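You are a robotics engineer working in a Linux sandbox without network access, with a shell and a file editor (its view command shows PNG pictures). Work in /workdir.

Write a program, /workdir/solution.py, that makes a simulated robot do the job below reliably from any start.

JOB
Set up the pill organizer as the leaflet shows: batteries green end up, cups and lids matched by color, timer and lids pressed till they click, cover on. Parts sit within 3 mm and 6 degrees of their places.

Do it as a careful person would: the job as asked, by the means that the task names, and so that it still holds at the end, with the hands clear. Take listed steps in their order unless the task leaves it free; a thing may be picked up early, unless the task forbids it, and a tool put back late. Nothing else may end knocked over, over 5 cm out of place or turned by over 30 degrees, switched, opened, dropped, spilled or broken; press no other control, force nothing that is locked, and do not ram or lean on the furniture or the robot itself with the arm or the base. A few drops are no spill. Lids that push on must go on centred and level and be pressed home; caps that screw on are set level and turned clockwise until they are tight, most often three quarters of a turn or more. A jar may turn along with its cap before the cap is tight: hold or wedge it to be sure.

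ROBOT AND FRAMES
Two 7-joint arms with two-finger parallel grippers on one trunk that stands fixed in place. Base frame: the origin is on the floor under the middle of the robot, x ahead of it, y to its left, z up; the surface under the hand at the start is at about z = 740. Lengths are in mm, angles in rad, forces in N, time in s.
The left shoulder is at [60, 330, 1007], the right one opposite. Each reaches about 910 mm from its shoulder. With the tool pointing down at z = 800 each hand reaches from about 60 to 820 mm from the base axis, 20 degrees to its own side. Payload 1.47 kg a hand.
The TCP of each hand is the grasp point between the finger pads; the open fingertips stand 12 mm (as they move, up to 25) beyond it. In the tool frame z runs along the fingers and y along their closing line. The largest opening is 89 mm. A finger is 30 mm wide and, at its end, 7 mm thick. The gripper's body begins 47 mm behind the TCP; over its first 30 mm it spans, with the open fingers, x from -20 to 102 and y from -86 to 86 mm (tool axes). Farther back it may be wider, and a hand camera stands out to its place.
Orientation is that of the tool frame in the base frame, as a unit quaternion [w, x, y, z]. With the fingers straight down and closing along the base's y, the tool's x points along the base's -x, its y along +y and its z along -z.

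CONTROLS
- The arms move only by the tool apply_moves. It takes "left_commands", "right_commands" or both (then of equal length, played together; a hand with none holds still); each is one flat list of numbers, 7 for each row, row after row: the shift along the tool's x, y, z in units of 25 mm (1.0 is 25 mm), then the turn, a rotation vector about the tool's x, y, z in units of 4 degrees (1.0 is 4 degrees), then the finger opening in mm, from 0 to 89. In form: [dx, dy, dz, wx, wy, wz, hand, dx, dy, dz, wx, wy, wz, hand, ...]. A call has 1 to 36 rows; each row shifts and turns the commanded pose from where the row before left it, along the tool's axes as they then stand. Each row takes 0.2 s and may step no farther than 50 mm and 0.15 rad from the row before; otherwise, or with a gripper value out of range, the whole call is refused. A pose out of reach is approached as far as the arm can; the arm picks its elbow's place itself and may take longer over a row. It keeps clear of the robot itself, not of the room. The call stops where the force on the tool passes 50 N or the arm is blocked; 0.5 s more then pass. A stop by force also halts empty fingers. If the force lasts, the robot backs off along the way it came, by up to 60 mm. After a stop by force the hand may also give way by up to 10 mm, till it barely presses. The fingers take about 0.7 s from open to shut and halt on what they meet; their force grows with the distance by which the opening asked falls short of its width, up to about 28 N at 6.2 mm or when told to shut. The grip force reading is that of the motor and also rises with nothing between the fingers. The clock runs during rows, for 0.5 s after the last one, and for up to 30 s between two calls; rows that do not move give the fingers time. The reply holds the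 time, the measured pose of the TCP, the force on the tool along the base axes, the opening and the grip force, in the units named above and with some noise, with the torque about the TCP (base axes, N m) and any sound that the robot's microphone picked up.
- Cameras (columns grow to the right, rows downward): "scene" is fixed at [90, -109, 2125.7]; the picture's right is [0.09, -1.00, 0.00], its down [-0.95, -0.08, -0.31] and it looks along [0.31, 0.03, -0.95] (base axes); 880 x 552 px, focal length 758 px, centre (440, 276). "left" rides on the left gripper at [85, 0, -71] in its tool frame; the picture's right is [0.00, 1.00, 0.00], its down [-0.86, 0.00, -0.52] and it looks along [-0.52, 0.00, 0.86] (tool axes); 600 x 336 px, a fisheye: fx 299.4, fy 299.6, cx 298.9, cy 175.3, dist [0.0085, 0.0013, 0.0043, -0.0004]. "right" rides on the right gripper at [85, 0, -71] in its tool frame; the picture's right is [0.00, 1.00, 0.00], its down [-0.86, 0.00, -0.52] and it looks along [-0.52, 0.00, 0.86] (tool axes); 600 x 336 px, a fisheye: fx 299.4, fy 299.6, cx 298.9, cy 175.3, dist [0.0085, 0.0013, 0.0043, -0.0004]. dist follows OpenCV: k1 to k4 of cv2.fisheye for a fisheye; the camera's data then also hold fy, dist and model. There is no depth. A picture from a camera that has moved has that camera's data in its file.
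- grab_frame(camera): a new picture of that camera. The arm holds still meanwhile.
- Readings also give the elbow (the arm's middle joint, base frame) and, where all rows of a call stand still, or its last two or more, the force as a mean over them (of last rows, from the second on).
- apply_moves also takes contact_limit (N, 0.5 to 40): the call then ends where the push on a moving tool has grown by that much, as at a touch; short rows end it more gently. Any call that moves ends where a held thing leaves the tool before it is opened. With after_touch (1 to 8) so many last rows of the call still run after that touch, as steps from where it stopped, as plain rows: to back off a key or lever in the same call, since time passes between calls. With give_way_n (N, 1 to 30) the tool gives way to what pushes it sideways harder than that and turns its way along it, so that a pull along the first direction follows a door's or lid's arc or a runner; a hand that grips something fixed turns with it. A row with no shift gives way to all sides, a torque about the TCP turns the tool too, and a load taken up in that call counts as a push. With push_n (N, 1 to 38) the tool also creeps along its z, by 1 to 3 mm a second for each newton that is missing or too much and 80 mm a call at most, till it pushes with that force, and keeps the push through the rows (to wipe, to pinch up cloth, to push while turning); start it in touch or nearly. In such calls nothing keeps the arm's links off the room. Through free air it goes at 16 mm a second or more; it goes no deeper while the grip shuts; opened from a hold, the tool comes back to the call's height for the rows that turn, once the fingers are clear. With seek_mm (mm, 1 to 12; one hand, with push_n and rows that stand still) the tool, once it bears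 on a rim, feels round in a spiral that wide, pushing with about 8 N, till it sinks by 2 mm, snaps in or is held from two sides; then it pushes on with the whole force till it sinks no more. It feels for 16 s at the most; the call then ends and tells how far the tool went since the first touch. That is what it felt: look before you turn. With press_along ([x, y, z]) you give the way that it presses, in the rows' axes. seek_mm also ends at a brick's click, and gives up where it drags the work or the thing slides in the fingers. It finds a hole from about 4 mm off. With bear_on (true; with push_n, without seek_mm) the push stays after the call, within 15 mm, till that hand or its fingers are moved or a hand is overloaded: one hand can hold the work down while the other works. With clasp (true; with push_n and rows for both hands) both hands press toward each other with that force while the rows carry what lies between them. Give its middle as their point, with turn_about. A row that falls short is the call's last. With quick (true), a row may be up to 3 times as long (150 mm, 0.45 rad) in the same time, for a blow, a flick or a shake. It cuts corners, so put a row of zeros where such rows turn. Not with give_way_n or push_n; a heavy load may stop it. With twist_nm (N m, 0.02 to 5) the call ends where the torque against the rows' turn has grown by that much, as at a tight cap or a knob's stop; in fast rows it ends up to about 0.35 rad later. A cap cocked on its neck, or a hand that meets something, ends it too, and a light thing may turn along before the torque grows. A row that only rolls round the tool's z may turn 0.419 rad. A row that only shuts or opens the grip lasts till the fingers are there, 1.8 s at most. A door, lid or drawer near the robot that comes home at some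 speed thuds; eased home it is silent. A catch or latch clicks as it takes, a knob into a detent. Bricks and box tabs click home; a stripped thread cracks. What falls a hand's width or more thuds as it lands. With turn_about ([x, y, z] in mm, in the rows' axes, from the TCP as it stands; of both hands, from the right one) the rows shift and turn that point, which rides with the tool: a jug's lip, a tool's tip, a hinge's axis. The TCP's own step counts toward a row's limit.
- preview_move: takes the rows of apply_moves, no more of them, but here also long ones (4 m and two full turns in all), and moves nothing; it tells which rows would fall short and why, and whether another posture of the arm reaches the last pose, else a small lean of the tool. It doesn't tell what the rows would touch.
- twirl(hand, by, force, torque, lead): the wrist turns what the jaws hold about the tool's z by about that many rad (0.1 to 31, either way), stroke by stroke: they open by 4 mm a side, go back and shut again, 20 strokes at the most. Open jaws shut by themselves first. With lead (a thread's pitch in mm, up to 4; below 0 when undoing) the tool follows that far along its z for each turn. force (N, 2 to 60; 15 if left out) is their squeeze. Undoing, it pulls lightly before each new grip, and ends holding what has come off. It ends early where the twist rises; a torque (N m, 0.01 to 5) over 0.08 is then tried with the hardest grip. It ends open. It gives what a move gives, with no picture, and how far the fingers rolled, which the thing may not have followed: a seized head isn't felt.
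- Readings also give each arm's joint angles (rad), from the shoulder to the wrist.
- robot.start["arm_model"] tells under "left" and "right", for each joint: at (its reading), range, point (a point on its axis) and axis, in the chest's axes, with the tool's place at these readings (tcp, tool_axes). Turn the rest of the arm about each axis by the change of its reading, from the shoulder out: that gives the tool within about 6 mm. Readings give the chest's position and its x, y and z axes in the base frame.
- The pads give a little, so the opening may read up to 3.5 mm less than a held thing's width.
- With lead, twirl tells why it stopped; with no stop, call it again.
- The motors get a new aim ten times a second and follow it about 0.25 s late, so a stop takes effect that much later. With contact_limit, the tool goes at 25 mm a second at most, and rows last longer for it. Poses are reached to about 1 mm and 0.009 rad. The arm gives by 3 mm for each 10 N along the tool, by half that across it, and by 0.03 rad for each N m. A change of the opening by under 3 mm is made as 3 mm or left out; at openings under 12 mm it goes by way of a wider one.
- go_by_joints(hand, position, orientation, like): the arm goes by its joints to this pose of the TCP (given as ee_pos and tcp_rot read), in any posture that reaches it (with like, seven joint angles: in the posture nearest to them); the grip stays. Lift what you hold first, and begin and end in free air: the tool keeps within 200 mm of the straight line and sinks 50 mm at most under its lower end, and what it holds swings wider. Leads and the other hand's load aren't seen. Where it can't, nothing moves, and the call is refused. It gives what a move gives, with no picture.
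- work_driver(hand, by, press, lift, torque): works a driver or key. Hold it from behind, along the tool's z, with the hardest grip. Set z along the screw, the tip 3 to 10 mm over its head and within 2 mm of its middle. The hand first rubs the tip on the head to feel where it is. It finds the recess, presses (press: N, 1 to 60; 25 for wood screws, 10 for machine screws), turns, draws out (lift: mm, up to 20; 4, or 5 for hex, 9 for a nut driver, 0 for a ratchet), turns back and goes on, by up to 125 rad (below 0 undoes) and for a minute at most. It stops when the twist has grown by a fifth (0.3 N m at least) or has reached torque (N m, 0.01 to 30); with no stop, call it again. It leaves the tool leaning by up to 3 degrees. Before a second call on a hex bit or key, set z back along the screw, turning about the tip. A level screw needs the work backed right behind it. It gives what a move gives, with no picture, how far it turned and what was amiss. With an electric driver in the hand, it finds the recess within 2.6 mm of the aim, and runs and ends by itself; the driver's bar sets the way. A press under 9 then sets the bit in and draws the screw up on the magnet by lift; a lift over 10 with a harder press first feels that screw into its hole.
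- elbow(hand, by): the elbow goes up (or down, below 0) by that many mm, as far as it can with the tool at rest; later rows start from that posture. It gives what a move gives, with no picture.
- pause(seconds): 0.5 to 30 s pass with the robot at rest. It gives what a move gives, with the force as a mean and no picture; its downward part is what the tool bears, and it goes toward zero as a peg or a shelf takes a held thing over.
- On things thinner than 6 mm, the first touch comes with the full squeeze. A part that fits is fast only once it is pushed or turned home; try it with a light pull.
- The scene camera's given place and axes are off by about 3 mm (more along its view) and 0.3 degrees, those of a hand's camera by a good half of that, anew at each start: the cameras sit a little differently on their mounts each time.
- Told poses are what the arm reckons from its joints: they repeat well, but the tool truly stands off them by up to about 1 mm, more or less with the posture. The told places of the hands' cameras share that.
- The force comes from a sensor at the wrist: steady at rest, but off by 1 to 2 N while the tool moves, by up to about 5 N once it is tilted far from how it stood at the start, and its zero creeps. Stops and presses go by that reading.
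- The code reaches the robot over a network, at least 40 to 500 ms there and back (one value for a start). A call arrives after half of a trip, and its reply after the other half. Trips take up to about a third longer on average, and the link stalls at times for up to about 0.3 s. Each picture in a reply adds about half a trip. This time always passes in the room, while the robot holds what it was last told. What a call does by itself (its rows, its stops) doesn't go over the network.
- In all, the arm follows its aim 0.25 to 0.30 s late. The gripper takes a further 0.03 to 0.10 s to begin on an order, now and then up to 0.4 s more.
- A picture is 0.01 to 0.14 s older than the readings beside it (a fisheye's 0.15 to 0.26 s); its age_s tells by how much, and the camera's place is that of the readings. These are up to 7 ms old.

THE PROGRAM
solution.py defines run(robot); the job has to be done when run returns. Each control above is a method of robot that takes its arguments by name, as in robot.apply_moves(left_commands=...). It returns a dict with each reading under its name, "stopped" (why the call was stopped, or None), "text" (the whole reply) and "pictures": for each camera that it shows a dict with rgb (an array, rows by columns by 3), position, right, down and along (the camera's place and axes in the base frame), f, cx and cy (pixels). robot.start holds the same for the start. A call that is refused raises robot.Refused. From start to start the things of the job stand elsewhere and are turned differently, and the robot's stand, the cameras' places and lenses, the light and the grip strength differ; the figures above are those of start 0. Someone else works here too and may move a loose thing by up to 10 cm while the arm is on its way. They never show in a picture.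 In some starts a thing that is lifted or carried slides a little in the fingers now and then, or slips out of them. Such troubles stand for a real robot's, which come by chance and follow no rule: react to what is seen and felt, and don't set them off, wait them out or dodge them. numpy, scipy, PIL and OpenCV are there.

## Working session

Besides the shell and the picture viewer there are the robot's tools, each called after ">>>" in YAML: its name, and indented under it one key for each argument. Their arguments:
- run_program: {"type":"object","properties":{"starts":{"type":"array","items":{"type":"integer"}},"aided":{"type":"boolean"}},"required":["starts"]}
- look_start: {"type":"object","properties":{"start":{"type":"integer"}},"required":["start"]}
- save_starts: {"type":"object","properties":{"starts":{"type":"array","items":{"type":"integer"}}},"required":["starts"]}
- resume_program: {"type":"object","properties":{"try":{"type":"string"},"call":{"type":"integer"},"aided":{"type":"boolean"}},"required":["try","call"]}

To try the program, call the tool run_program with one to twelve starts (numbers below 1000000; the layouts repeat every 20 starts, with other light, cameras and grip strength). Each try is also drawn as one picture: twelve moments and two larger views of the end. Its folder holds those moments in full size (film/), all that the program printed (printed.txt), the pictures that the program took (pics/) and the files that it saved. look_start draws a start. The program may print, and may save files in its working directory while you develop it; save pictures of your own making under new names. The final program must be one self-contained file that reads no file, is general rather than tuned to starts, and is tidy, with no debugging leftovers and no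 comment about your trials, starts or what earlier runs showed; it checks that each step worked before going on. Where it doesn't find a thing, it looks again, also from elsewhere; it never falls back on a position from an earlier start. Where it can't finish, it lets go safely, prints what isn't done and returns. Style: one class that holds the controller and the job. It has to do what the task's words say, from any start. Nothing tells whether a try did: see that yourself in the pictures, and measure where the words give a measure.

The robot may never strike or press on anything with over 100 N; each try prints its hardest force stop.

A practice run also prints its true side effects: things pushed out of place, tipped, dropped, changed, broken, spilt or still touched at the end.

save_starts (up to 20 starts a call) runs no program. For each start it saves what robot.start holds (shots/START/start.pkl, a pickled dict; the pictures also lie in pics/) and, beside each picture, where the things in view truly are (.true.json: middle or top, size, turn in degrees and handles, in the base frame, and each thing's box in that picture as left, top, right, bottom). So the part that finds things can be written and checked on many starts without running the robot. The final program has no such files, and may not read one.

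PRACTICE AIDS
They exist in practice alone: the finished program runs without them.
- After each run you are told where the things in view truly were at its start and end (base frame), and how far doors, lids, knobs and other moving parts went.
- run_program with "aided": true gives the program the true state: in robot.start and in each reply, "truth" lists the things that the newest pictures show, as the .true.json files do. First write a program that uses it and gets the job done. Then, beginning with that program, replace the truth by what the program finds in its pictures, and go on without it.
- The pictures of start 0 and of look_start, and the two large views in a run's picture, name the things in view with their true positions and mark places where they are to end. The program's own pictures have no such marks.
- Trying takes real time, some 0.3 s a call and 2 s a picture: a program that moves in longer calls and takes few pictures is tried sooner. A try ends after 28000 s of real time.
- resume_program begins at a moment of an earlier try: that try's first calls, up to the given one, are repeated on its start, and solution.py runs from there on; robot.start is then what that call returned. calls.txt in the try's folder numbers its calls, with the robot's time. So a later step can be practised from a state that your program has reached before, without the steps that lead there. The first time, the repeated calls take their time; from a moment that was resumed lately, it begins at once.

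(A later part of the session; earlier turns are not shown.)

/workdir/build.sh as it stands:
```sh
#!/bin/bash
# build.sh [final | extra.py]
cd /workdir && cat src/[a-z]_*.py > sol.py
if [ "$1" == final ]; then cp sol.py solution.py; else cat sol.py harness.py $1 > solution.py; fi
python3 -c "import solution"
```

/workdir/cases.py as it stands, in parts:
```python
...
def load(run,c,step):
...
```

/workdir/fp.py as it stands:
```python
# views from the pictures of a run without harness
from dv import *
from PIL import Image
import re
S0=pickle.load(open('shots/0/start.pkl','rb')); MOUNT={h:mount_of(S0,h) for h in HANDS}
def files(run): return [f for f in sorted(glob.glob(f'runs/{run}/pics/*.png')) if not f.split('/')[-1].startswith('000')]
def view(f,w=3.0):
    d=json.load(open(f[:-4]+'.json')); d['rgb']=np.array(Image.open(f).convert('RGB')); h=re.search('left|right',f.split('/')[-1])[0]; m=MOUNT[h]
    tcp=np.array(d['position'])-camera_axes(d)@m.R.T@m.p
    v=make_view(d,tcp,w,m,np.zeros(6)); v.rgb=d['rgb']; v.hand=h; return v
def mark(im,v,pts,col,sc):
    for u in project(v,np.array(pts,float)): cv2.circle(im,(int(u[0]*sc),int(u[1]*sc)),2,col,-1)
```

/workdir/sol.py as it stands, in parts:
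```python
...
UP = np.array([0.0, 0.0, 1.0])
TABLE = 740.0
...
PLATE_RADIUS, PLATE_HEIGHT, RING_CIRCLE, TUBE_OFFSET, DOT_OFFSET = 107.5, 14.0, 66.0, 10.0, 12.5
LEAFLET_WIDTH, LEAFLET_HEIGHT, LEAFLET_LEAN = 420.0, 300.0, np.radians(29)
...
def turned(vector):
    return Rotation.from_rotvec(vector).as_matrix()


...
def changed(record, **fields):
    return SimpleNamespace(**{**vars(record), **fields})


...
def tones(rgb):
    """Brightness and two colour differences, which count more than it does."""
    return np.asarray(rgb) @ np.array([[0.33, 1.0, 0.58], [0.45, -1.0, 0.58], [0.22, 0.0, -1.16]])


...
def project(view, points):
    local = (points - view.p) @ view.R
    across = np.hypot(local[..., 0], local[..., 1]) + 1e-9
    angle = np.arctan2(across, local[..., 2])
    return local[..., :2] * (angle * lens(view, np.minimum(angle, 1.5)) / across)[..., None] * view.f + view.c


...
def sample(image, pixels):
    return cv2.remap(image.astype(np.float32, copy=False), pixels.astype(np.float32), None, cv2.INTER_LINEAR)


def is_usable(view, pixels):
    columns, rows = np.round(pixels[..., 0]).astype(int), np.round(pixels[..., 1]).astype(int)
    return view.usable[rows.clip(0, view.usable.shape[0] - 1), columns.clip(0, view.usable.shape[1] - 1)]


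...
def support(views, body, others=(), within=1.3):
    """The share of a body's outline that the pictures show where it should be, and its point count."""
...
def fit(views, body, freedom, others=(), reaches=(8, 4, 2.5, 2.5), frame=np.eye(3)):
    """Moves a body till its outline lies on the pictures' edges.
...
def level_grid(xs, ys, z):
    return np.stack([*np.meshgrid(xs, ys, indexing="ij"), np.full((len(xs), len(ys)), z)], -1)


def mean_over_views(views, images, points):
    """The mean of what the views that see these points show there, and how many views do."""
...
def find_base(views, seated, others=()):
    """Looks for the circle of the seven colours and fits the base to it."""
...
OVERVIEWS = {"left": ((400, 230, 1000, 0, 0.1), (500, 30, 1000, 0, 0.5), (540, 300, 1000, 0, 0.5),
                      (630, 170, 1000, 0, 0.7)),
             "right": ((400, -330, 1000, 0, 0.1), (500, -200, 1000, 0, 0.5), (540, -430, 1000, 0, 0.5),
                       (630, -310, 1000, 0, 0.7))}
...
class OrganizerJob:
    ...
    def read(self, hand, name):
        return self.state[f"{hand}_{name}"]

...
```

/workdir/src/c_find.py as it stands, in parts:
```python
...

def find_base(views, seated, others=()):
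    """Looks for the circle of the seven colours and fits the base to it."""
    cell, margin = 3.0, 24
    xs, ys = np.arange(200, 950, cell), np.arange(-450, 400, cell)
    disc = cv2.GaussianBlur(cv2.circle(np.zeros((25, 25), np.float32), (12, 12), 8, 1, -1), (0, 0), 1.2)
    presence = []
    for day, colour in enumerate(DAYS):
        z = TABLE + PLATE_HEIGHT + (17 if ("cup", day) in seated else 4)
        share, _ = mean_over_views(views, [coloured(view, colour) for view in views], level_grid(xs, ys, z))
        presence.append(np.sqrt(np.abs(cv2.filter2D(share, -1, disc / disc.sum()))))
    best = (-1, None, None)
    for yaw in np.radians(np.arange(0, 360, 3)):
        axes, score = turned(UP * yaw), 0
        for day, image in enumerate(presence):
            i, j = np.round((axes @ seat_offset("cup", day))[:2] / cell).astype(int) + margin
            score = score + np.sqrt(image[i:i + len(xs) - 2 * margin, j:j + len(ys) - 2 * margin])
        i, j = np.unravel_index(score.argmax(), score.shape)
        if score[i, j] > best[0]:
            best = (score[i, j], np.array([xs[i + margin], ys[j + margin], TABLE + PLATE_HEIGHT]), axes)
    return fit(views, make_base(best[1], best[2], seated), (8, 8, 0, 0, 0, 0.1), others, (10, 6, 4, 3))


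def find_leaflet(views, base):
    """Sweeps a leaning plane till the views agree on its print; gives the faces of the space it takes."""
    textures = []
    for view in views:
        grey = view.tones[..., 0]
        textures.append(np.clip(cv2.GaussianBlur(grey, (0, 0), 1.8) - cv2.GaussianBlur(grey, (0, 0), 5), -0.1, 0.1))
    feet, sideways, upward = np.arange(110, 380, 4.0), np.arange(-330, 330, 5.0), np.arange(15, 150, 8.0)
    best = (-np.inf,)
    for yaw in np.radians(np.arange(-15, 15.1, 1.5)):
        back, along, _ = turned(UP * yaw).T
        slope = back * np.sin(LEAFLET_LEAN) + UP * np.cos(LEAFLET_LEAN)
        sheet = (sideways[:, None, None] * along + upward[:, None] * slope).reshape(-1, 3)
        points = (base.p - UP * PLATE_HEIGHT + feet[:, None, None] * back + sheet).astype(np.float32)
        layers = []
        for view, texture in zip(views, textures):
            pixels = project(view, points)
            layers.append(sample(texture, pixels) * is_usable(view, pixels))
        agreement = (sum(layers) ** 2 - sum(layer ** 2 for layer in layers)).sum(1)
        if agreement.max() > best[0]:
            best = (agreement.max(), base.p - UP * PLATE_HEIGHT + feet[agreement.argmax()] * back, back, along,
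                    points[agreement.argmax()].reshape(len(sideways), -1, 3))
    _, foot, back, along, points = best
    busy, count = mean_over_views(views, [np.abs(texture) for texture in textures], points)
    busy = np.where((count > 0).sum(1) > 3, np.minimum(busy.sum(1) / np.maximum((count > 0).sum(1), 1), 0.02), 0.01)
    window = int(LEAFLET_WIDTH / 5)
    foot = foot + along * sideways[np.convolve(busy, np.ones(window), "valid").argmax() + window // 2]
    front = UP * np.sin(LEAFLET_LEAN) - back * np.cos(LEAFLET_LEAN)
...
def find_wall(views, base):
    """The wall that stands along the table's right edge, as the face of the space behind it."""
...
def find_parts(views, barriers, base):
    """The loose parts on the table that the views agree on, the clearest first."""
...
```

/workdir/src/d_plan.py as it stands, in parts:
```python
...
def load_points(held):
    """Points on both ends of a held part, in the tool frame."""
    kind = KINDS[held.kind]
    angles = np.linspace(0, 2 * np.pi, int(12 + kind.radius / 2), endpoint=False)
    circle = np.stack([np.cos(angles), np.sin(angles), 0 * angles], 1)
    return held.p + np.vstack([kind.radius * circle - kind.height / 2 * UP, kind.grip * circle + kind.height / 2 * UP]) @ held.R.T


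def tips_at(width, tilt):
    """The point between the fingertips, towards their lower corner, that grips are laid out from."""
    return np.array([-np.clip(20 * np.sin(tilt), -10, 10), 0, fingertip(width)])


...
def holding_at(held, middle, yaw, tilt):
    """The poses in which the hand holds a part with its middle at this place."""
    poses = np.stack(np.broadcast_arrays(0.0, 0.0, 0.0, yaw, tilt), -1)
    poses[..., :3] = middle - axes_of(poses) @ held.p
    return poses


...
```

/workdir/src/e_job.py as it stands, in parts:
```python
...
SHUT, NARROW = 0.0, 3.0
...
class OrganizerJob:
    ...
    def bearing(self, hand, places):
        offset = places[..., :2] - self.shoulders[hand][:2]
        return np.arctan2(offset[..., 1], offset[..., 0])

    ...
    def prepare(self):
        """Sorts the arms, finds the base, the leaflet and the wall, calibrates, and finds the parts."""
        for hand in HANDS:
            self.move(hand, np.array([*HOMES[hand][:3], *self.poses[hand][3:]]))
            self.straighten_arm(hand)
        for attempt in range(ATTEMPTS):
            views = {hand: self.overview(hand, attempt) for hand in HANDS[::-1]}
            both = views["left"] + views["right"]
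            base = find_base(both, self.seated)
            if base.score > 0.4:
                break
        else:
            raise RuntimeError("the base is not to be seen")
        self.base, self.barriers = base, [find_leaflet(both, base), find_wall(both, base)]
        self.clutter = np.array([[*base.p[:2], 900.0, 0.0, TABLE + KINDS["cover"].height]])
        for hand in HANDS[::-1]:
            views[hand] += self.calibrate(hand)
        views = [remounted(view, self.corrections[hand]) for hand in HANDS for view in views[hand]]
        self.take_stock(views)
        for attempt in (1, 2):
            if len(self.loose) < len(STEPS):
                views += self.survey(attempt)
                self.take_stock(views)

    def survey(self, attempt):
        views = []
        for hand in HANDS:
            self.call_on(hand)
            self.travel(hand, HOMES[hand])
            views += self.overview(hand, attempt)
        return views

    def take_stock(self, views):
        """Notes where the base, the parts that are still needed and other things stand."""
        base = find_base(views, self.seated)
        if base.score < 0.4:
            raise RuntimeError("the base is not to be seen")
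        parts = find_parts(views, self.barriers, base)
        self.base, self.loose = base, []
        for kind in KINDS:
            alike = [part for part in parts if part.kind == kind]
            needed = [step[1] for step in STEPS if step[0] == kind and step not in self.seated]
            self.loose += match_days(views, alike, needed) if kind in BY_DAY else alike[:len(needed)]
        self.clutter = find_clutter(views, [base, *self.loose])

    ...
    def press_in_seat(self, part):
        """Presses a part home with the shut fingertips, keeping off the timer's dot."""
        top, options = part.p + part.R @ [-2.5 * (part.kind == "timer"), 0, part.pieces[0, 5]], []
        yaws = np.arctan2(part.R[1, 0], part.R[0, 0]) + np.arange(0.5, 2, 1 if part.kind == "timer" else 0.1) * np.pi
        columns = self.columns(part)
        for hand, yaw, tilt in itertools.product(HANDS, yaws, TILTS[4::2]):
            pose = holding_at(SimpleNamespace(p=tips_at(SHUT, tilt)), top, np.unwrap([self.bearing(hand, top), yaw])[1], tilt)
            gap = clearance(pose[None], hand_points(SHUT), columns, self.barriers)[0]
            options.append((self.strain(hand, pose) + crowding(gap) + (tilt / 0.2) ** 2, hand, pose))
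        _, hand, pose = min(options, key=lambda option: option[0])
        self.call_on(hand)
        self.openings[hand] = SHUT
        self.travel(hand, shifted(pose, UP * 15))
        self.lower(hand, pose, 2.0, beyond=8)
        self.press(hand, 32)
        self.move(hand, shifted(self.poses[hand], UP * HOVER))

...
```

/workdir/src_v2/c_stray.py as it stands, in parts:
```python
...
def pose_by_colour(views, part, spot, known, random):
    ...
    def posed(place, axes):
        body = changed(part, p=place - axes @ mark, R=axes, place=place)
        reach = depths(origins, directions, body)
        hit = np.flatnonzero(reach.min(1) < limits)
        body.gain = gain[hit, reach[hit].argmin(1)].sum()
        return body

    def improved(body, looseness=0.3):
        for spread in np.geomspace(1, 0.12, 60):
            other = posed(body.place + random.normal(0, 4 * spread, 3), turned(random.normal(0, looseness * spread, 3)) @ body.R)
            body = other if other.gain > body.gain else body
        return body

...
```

View /workdir/v/a.png

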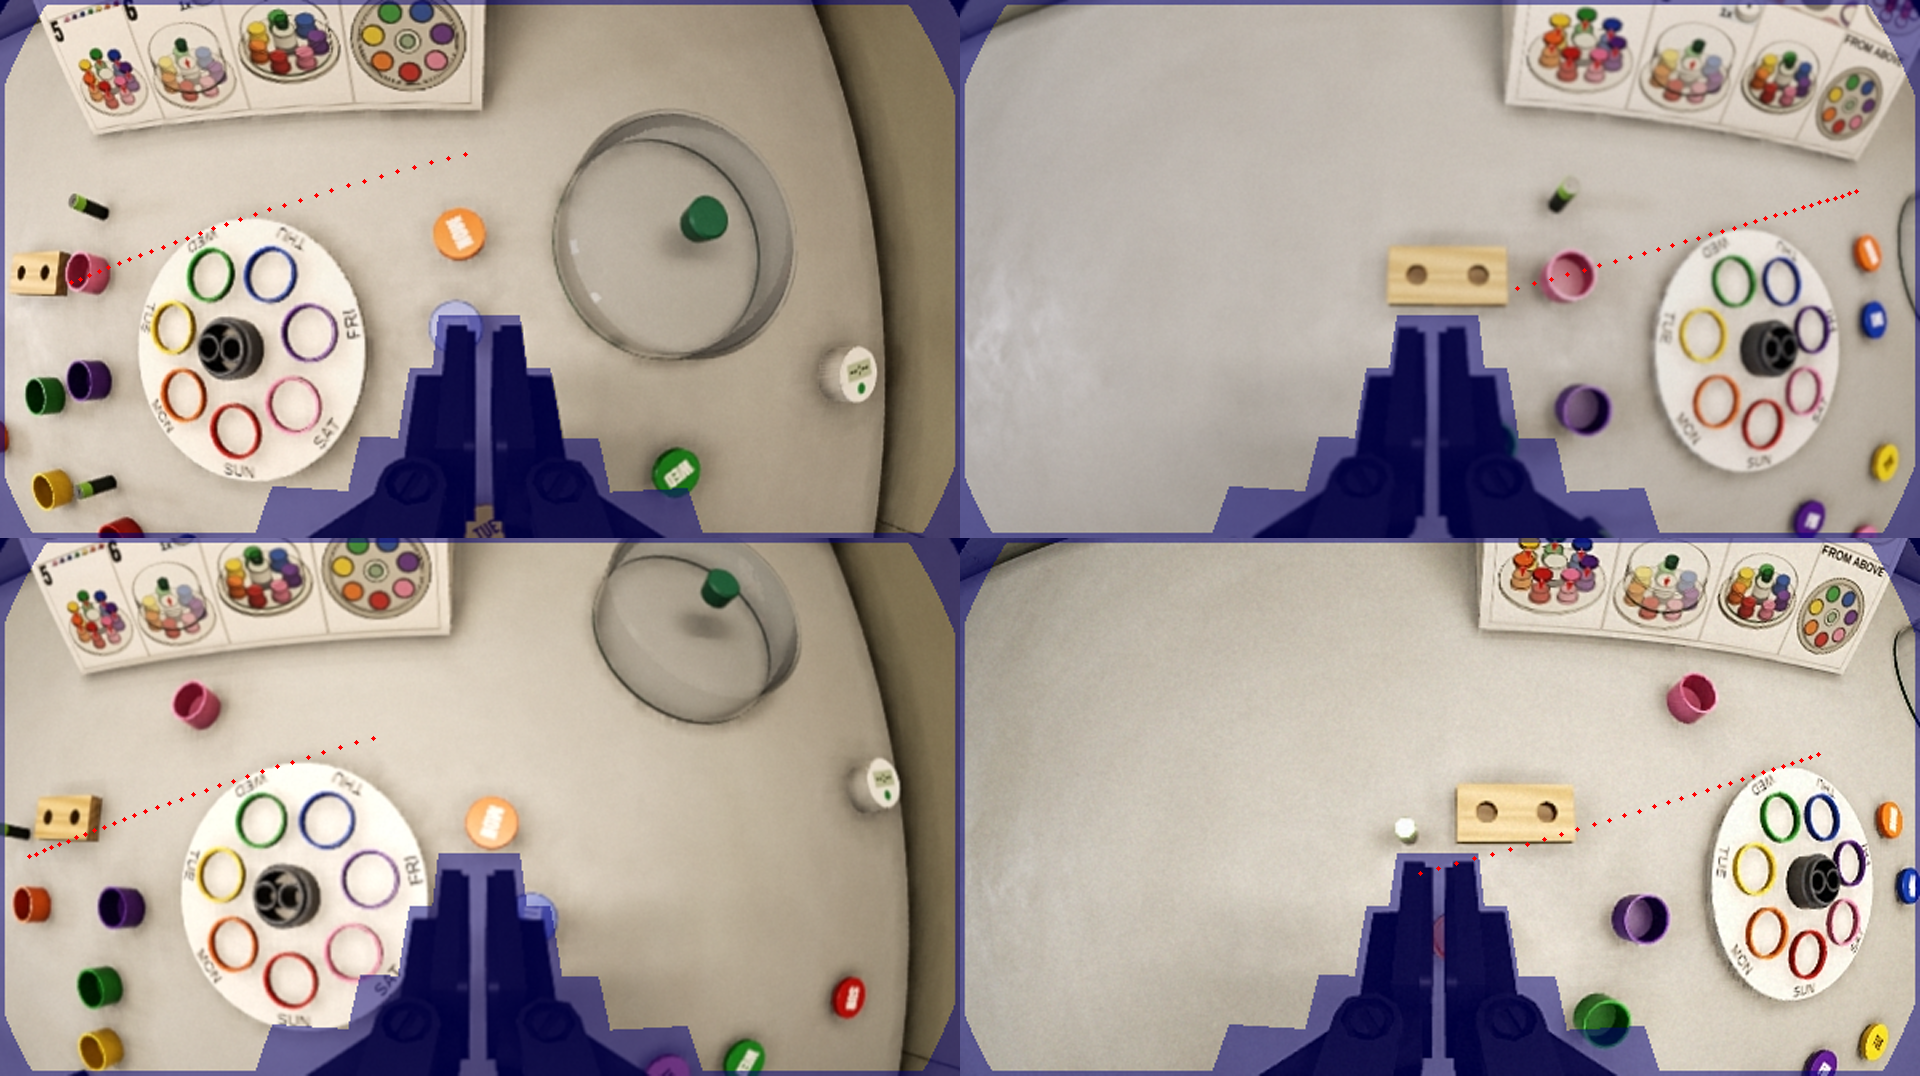

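```bash
cd /workdir; cat > t35.py <<'E'
from fp import *
import os,sys
from multiprocessing import Pool
feet, sideways, upward = np.arange(110, 380, 4.0), np.arange(-330, 330, 5.0), np.arange(15, 150, 8.0)
yaws=np.radians(np.arange(-15, 15.1, 1.5))
def job(run):
    fs=files(run)[:8]
    if len(fs)<8: return None
    vs=[view(f) for f in fs]
    if np.linalg.norm(vs[3].tool.p-OVERVIEWS['right'][3][:3])>6 or np.linalg.norm(vs[7].tool.p-OVERVIEWS['left'][3][:3])>6: return None
    base=find_base(vs,[]); T=[cv2.GaussianBlur(v.tones[...,0],(0,0),1.8)-cv2.GaussianBlur(v.tones[...,0],(0,0),5) for v in vs]
    out={}
    for yaw in yaws:
        back, along, _ = turned(UP * yaw).T; slope = back * np.sin(LEAFLET_LEAN) + UP * np.cos(LEAFLET_LEAN)
        sheet = (sideways[:, None, None] * along + upward[:, None] * slope).reshape(-1, 3)
        points = (base.p - UP * PLATE_HEIGHT + feet[:, None, None] * back + sheet).astype(np.float32)
        L=[];U=[]
        for v,t in zip(vs,T):
            px=project(v,points); u=is_usable(v,px); L.append(sample(t,px)*u); U.append(u)
        L=np.array(L); n=np.sum(U,0)
        for c in (0.1,0.03):
            l=np.clip(L,-c,c)/c; e=(l**2).sum(0); p=l.sum(0)**2-e
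            for k,val in (('raw',p),('n',p/np.maximum(n-1,1)),('nn',p/np.maximum(n*(n-1),1))): out.setdefault('%s%g'%(k,c),[]).append(val.sum(1))
    return run,base.p,{k:np.array(v) for k,v in out.items()}
if __name__=='__main__':
    runs=[r for r in sorted(os.listdir('runs')) if r>='016']
    res=[r for r in Pool(2).map(job,runs,1) if r]; pickle.dump(res,open('snaps/leaf.pkl','wb')); print(len(res))
E
time timeout 575 python3 t35.py; cat > t36.py <<'E'
from t35 import *
res=pickle.load(open('snaps/leaf.pkl','rb')); lay=lambda r:int(r.split('start')[1])%20
truth={}
for l in range(20):
    M=sum(m['nn0.03'] for r,_,m in res if lay(r)==l)
    if np.ndim(M): truth[l]=np.unravel_index(M.argmax(),M.shape)
print({l:(round(np.degrees(yaws[i]),1).item(),feet[j].item()) for l,(i,j) in truth.items()})
for k in res[0][2]:
    ratios=[]
    for r,_,m in res:
        i,j=truth[lay(r)]; M=m[k]; near=(np.abs(np.arange(len(yaws))-i)[:,None]<=4)&(np.abs(np.arange(len(feet))-j)<=5)
        ratios.append((round(float(M[near].max()/M[~near].max()),2),r))
    print(k,sorted(ratios)[:5],'median',np.median([x[0] for x in ratios]))
E
python3 t36.py
```

```text
62
{0: (0.0, 166.0), 1: (4.5, 182.0), 2: (0.0, 214.0), 3: (1.5, 202.0), 4: (1.5, 198.0), 5: (-6.0, 158.0), 6: (6.0, 174.0), 7: (4.5, 202.0), 8: (-1.5, 206.0), 9: (9.0, 162.0), 10: (-1.5, 202.0), 11: (-4.5, 146.0), 12: (3.0, 250.0), 13: (-1.5, 210.0), 14: (3.0, 174.0), 15: (-3.0, 206.0), 16: (0.0, 226.0), 17: (-4.5, 194.0), 18: (0.0, 186.0), 19: (-3.0, 178.0)}
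raw0.1 [(0.73, '023_start36'), (0.78, '021_start15'), (0.83, '023_start35'), (0.88, '020_start24'), (0.99, '021_start4')] median 1.705
n0.1 [(1.67, '020_start24'), (1.78, '017_start11'), (1.78, '021_start11'), (1.82, '022_start4'), (1.83, '017_start4')] median 2.17
nn0.1 [(1.93, '017_start11'), (1.96, '021_start11'), (2.0, '020_start27'), (2.03, '021_start8'), (2.07, '020_start31')] median 2.35
raw0.03 [(0.88, '023_start36'), (0.91, '021_start15'), (0.93, '023_start35'), (0.96, '021_start16'), (0.99, '020_start24')] median 1.605
n0.03 [(1.58, '020_start24'), (1.71, '020_start30'), (1.71, '023_start38'), (1.72, '017_start8'), (1.73, '020_start27')] median 1.87
nn0.03 [(1.8, '022_start5'), (1.8, '023_start36'), (1.81, '017_start5'), (1.82, '020_start27'), (1.83, '021_start8')] median 2.12
real	1m27.644s
user	2m45.856s
sys	0m6.168s
```

```bash
cd /workdir; python3 - <<'E'
def sub(f,a,b):
    s=open(f).read(); assert s.count(a)==1,(f,a,s.count(a)); open(f,'w').write(s.replace(a,b))
f='src/c_find.py'
sub(f,'''        layers = []
        for view, texture in zip(views, textures):
            pixels = project(view, points)
            layers.append(sample(texture, pixels) * is_usable(view, pixels))
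        agreement = (sum(layers) ** 2 - sum(layer ** 2 for layer in layers)).sum(1)
''','''        total = squares = count = 0
        for view, texture in zip(views, textures):
            pixels = project(view, points)
            seen = is_usable(view, pixels)
            layer = sample(texture, pixels) * seen
            total, squares, count = total + layer, squares + layer ** 2, count + seen
        agreement = ((total ** 2 - squares) / np.maximum(count * (count - 1), 1)).sum(1)
''')
sub(f,'"""Sweeps a leaning plane till the views agree on its print; gives the faces of the space it takes."""','"""Sweeps a leaning plane till each pair of views agrees on its print; gives the faces of the space it takes."""')
E
./build.sh; cat > t37.py <<'E'
from fp import *
from multiprocessing import Pool
def job(run):
    vs=[view(f) for f in files(run)[:8]]; base=find_base(vs,[]); L=find_leaflet(vs,base)
    return run,base.p,base.score,L[0][1],np.degrees(np.arctan2(L[3][0][1],L[3][0][0])),find_wall(vs,base)[0][1][1]
if __name__=='__main__':
    runs=[r[0] for r in pickle.load(open('snaps/leaf.pkl','rb'))]; res=Pool(2).map(job,runs,1)
    for l in range(20):
        rs=[r for r in res if int(r[0].split('start')[1])%20==l]
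        print(l,rs[0][1][:2].round(),'bs%.2f'%min(r[2] for r in rs),' '.join('(%.0f,%.0f y%.0f w%.0f)'%(*r[3][:2],r[4],r[5]) for r in rs))
E
time timeout 575 python3 t37.py
```

```text
0 [539. -19.] bs0.45 (705,21 y0 w-606) (703,22 y0 w-603) (705,16 y0 w-610) (706,20 y0 w-609)
1 [556. -50.] bs0.72 (736,-16 y4 w-661) (736,-20 y4 w-661) (736,-16 y4 w-661) (735,-22 y4 w-662)
2 [571. -79.] bs0.71 (785,-4 y0 w-662) (783,-7 y0 w-661) (785,-5 y0 w-665) (784,-4 y0 w-660)
3 [ 546. -121.] bs0.68 (749,-160 y2 w-708) (745,-156 y0 w-708) (749,-160 y2 w-707) (745,-156 y0 w-702) (746,-160 y2 w-706)
4 [596. -63.] bs0.75 (795,-108 y2 w-660) (797,-103 y2 w-657) (795,-108 y2 w-656) (795,-108 y2 w-656)
5 [ 588. -159.] bs0.67 (747,-196 y-4 w-758) (747,-197 y-4 w-762) (747,-197 y-4 w-758) (746,-190 y-4 w-761) (747,-196 y-4 w-758)
6 [ 571. -121.] bs0.73 (751,-167 y6 w-704) (754,-171 y6 w-708) (751,-167 y6 w-706)
7 [556.  -3.] bs0.73 (753,58 y4 w-614) (751,57 y4 w-606) (754,58 y4 w-612)
8 [650.  37.] bs0.64 (857,47 y-2 w-562) (854,48 y-2 w-557) (856,47 y-2 w-560)
9 [ 545. -164.] bs0.61 (705,-139 y9 w-755) (703,-140 y7 w-758)
10 [ 597. -163.] bs0.79 (800,-128 y-2 w-754) (799,-134 y0 w-755) (800,-128 y-2 w-752)
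11 [589.  31.] bs0.91 (741,105 y-4 w-562) (741,106 y-4 w-560) (741,105 y-4 w-566)
12 [497. -63.] bs0.61 (753,-165 y3 w-656) (752,-165 y3 w-656) (759,-159 y4 w-652)
13 [549. -65.] bs0.75 (758,-71 y-2 w-660) (758,-75 y-2 w-664) (762,-72 y-3 w-663)
14 [560.  -3.] bs0.82 (738,-64 y3 w-612) (737,-62 y3 w-609)
15 [ 648. -117.] bs0.72 (855,-113 y-3 w-710) (858,-116 y-2 w-710)
16 [ 647. -165.] bs0.71 (873,-95 y0 w-764) (873,-95 y0 w-762) (868,-84 y0 w-751)
17 [ 547. -114.] bs0.68 (744,-80 y-4 w-711) (749,-84 y-4 w-706)
18 [639. -17.] bs0.80 (829,3 y0 w-608) (825,2 y0 w-611)
19 [550. -14.] bs0.90 (731,52 y-3 w-605) (729,57 y-3 w-604)
real	1m35.418s
user	2m53.535s
sys	0m12.675s
```

```bash
cd /workdir; cat > t38.py <<'E'
import re,glob,numpy as np,collections
D=collections.defaultdict(list)
for f in sorted(glob.glob('runs/0[12][0-9]_*/log.txt')):
    run=f.split('/')[1]
    if run<'014': continue
    stack=[]; L=open(f).read().split('\n'); ctx=None; k=0
    for i,l in enumerate(L):
        m=re.match(r'\s*\S+ #(\d+)\s+(.*)',l)
        if not m: continue
        c,s=m[1],m[2]
        g=re.match(r'> (calibrate|pick|sight|inspect|gauge|seat|look_round|rescue|recover)\b',s)
        if g and g[1]!='gauge': ctx=g[1]; k=0
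        elif g: prev=ctx; ctx='gauge'
        if s.startswith('held') and ctx=='gauge':
            ctx=prev; g=re.match(r'held ([a-z]+).* s(\S+)/(\d+)',s); D['held '+g[1]].append((float(g[2]),run,c))
        g=re.match(r'fit ([a-z]+).* s(\S+)/(\d+)',s)
        if g and ctx in('calibrate','sight','inspect','pick'):
            if ctx!='pick' or k==0: D[ctx+' '+g[1]].append((float(g[2]),run,c))
            k+=1
        g=re.match(r'base base.* s(\S+)/',s)
        if g: D['stock base'].append((float(g[1]),run,c))
for k,v in sorted(D.items()):
    v.sort(); a=np.array([x[0] for x in v]); print('%-16s n=%d p5=%.2f med=%.2f low:'%(k,len(v),np.percentile(a,5),np.median(a)),' '.join('%.2f'%x for x in a[:14]))
E
python3 t38.py; cat > t39.py <<'E'
from fp import *
from multiprocessing import Pool
def job(run):
    views=[view(f) for f in files(run)[:8]]; base=find_base(views,[])
    wrong=fit(views,changed(base,p=base.p+[-60,170,0]),(8,8,0,0,0,.1),(),(10,6,4,3))
    xs, ys = np.arange(380, 900, 8.0), np.arange(base.p[1] - 800, base.p[1] - 400, 2.0)
    tone, count = zip(*(mean_over_views(views, [view.tones[..., k] for view in views], level_grid(xs, ys, TABLE)) for k in range(3)))
    tone, seen = np.stack(tone, -1), (count[0][:, 4:] > 0) & (count[0][:, 4:] == count[0][:, :-4])
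    ch = (np.minimum(np.linalg.norm(tone[:, 4:] - tone[:, :-4], axis=2), 0.15) * seen).sum(0); b=ch.argmax()
    return base.score,support(views,base,within=3)[0],wrong.score,support(views,wrong,within=3)[0],ch[b]/ch[b+13:].max(),ch[b]/ch[:b-13].max()
if __name__=='__main__':
    runs=[r[0] for r in pickle.load(open('snaps/leaf.pkl','rb'))]; A=np.array(Pool(2).map(job,runs,1))
    for k,n in enumerate(['base','base3','wrong','wrong3','wall/nearer','wall/farther']): print(n,np.sort(A[:,k])[[0,1,2,3,31,-2,-1]])
E
python3 t39.py
```

```text
calibrate base   n=100 p5=0.95 med=0.97 low: 0.93 0.94 0.94 0.94 0.94 0.95 0.95 0.95 0.95 0.95 0.96 0.96 0.96 0.96
held battery     n=115 p5=0.62 med=0.73 low: 0.55 0.56 0.57 0.57 0.58 0.61 0.62 0.62 0.64 0.65 0.65 0.65 0.65 0.65
held cover       n=50 p5=0.61 med=0.66 low: 0.55 0.61 0.61 0.61 0.61 0.62 0.62 0.63 0.64 0.64 0.65 0.65 0.65 0.65
held cup         n=322 p5=0.58 med=0.81 low: 0.36 0.39 0.44 0.47 0.47 0.49 0.50 0.50 0.54 0.55 0.56 0.56 0.56 0.57
held lid         n=247 p5=0.67 med=0.79 low: 0.54 0.56 0.56 0.56 0.61 0.62 0.62 0.62 0.65 0.65 0.66 0.66 0.67 0.68
held timer       n=66 p5=0.66 med=0.83 low: 0.55 0.58 0.64 0.66 0.66 0.70 0.72 0.75 0.75 0.75 0.75 0.75 0.76 0.76
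inspect base     n=328 p5=0.88 med=0.94 low: 0.74 0.79 0.85 0.86 0.86 0.86 0.86 0.86 0.86 0.87 0.87 0.87 0.88 0.88
inspect battery  n=42 p5=0.53 med=0.71 low: 0.46 0.50 0.53 0.53 0.54 0.54 0.55 0.56 0.56 0.56 0.59 0.59 0.59 0.61
inspect cover    n=18 p5=0.50 med=0.64 low: 0.47 0.50 0.59 0.60 0.61 0.62 0.63 0.64 0.64 0.64 0.64 0.65 0.66 0.67
inspect cup      n=140 p5=0.64 med=0.76 low: 0.53 0.58 0.59 0.61 0.62 0.63 0.63 0.64 0.65 0.67 0.67 0.68 0.68 0.68
inspect lid      n=109 p5=0.72 med=0.80 low: 0.68 0.69 0.71 0.71 0.72 0.72 0.72 0.73 0.75 0.75 0.75 0.76 0.76 0.76
inspect timer    n=19 p5=0.65 med=0.76 low: 0.00 0.72 0.73 0.73 0.74 0.74 0.76 0.76 0.76 0.76 0.76 0.76 0.76 0.76
pick battery     n=63 p5=0.70 med=0.82 low: 0.60 0.69 0.70 0.70 0.71 0.71 0.71 0.72 0.72 0.72 0.72 0.73 0.73 0.74
pick cover       n=33 p5=0.64 med=0.69 low: 0.58 0.63 0.64 0.66 0.68 0.68 0.68 0.68 0.68 0.68 0.68 0.68 0.68 0.68
pick cup         n=175 p5=0.78 med=0.90 low: 0.00 0.00 0.00 0.00 0.74 0.77 0.77 0.78 0.78 0.78 0.78 0.79 0.79 0.79
pick lid         n=142 p5=0.79 med=0.87 low: 0.00 0.11 0.75 0.77 0.78 0.78 0.79 0.79 0.79 0.79 0.80 0.81 0.81 0.81
pick timer       n=34 p5=0.18 med=0.80 low: 0.05 0.17 0.19 0.19 0.22 0.22 0.71 0.76 0.76 0.76 0.76 0.76 0.77 0.77
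sight base       n=328 p5=0.89 med=0.94 low: 0.80 0.82 0.85 0.85 0.86 0.86 0.87 0.87 0.87 0.88 0.88 0.88 0.88 0.89
stock base       n=298 p5=0.81 med=0.94 low: 0.71 0.75 0.76 0.77 0.77 0.78 0.79 0.79 0.79 0.79 0.80 0.80 0.81 0.81
base [0.45 0.61 0.61 0.64 0.82 0.96 0.96]
base3 [0.88 0.88 0.9  0.91 0.98 0.98 0.99]
wrong [0.05 0.05 0.05 0.06 0.07 0.09 0.09]
wrong3 [0.09 0.09 0.1  0.1  0.14 0.17 0.17]
wall/nearer [2.97 3.   3.06 3.12 3.87 5.03 6.73]
wall/farther [1.69 1.8  1.89 1.93 2.82 4.77 4.96]
```

```bash
cd /workdir; python3 - <<'E'
def sub(f,a,b):
    s=open(f).read(); assert s.count(a)==1,(f,a,s.count(a)); open(f,'w').write(s.replace(a,b))
f='src/e_job.py'
sub(f,'''            if base.score > 0.4:
                break
''','''            if support(both, base, within=3)[0] > 0.5:
                break
''')
sub(f,'''                views += self.survey(attempt)
                self.take_stock(views)
''','''                views += self.survey(attempt)
                self.barriers = [find_leaflet(views, self.base), find_wall(views, self.base)]
                self.take_stock(views)
''')
sub(f,'''        if base.score < 0.4:
            raise RuntimeError("the base is not to be seen")''','''        if base.score < 0.3:
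            raise RuntimeError("the base is not to be seen")''')
sub(f,'''            pose = holding_at(SimpleNamespace(p=tips_at(SHUT, tilt)), top, np.unwrap([self.bearing(hand, top), yaw])[1], tilt)
''','''            yaw = np.unwrap([self.bearing(hand, top), yaw])[1]
            pose = holding_at(SimpleNamespace(p=tips_at(SHUT, tilt)), top, yaw, tilt)
''')
sub('src/c_stray.py','''            other = posed(body.place + random.normal(0, 4 * spread, 3), turned(random.normal(0, looseness * spread, 3)) @ body.R)
''','''            shift, turn = random.normal(0, 4 * spread, 3), random.normal(0, looseness * spread, 3)
            other = posed(body.place + shift, turned(turn) @ body.R)
''')
sub('src/d_plan.py','''    return held.p + np.vstack([kind.radius * circle - kind.height / 2 * UP, kind.grip * circle + kind.height / 2 * UP]) @ held.R.T
''','''    ends = np.vstack([kind.radius * circle - kind.height / 2 * UP, kind.grip * circle + kind.height / 2 * UP])
    return held.p + ends @ held.R.T
''')
sub('src/c_find.py','''def find_base(views, seated, others=()):''','''def find_base(views, seated):''')
sub('src/c_find.py','''(8, 8, 0, 0, 0, 0.1), others, (10, 6, 4, 3))''','''(8, 8, 0, 0, 0, 0.1), reaches=(10, 6, 4, 3))''')
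E
./build.sh final; grep -n "find_base(" solution.py; cat > t40.py <<'E'
# barriers from 22 and 30 views (opening + calibration + further surveys), and the stock on the failed starts
from fp import *
from multiprocessing import Pool
def job(run):
    fs=files(run); vs=[view(f) for f in fs[:14]]; more=[v for v in map(view,fs[14:60]) if v.tool.p[2]>990][:16]; base=find_base(vs,[]); s=run
    for V in (vs[:8],vs+more[:8],vs+more):
        L=find_leaflet(V,base); s+=' | %d: %s w%.0f'%(len(V),L[0][1][:2].round(),find_wall(V,base)[0][1][1])
    if run.startswith('023'): s+=' parts %d'%len(find_parts(vs,[find_leaflet(vs[:8],base),find_wall(vs[:8],base)],base))
    print(s,flush=True)
if __name__=='__main__': Pool(2).map(job,['023_start35','023_start36','022_start4','022_start12','022_start2','022_start5','021_start15','021_start11'],1)
E
python3 t40.py
```

```text
391:def find_base(views, seated):
1264:            base = find_base(both, self.seated)
1291:        base = find_base(views, self.seated)
023_start35 | 8: [ 858. -116.] w-712 | 22: [ 858. -111.] w-714 | 30: [ 858. -111.] w-712 parts 18
023_start36 | 8: [869. -85.] w-752 | 22: [873. -90.] w-752 | 30: [873. -90.] w-752 parts 20
022_start4 | 8: [ 796. -109.] w-657 | 22: [ 796. -109.] w-659 | 30: [ 796. -109.] w-661
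022_start12 | 8: [ 753. -163.] w-656 | 22: [ 756. -161.] w-656 | 30: [ 756. -161.] w-656
022_start2 | 8: [786.  -4.] w-663 | 22: [788.  -5.] w-661 | 30: [788.  -5.] w-661
022_start5 | 8: [ 748. -196.] w-760 | 22: [ 744. -190.] w-762 | 30: [ 744. -190.] w-758
021_start15 | 8: [ 855. -112.] w-709 | 22: [ 855. -112.] w-709 | 30: [ 859. -112.] w-709
021_start11 | 8: [741. 104.] w-564 | 22: [745. 109.] w-560 | 30: [748. 110.] w-560
```

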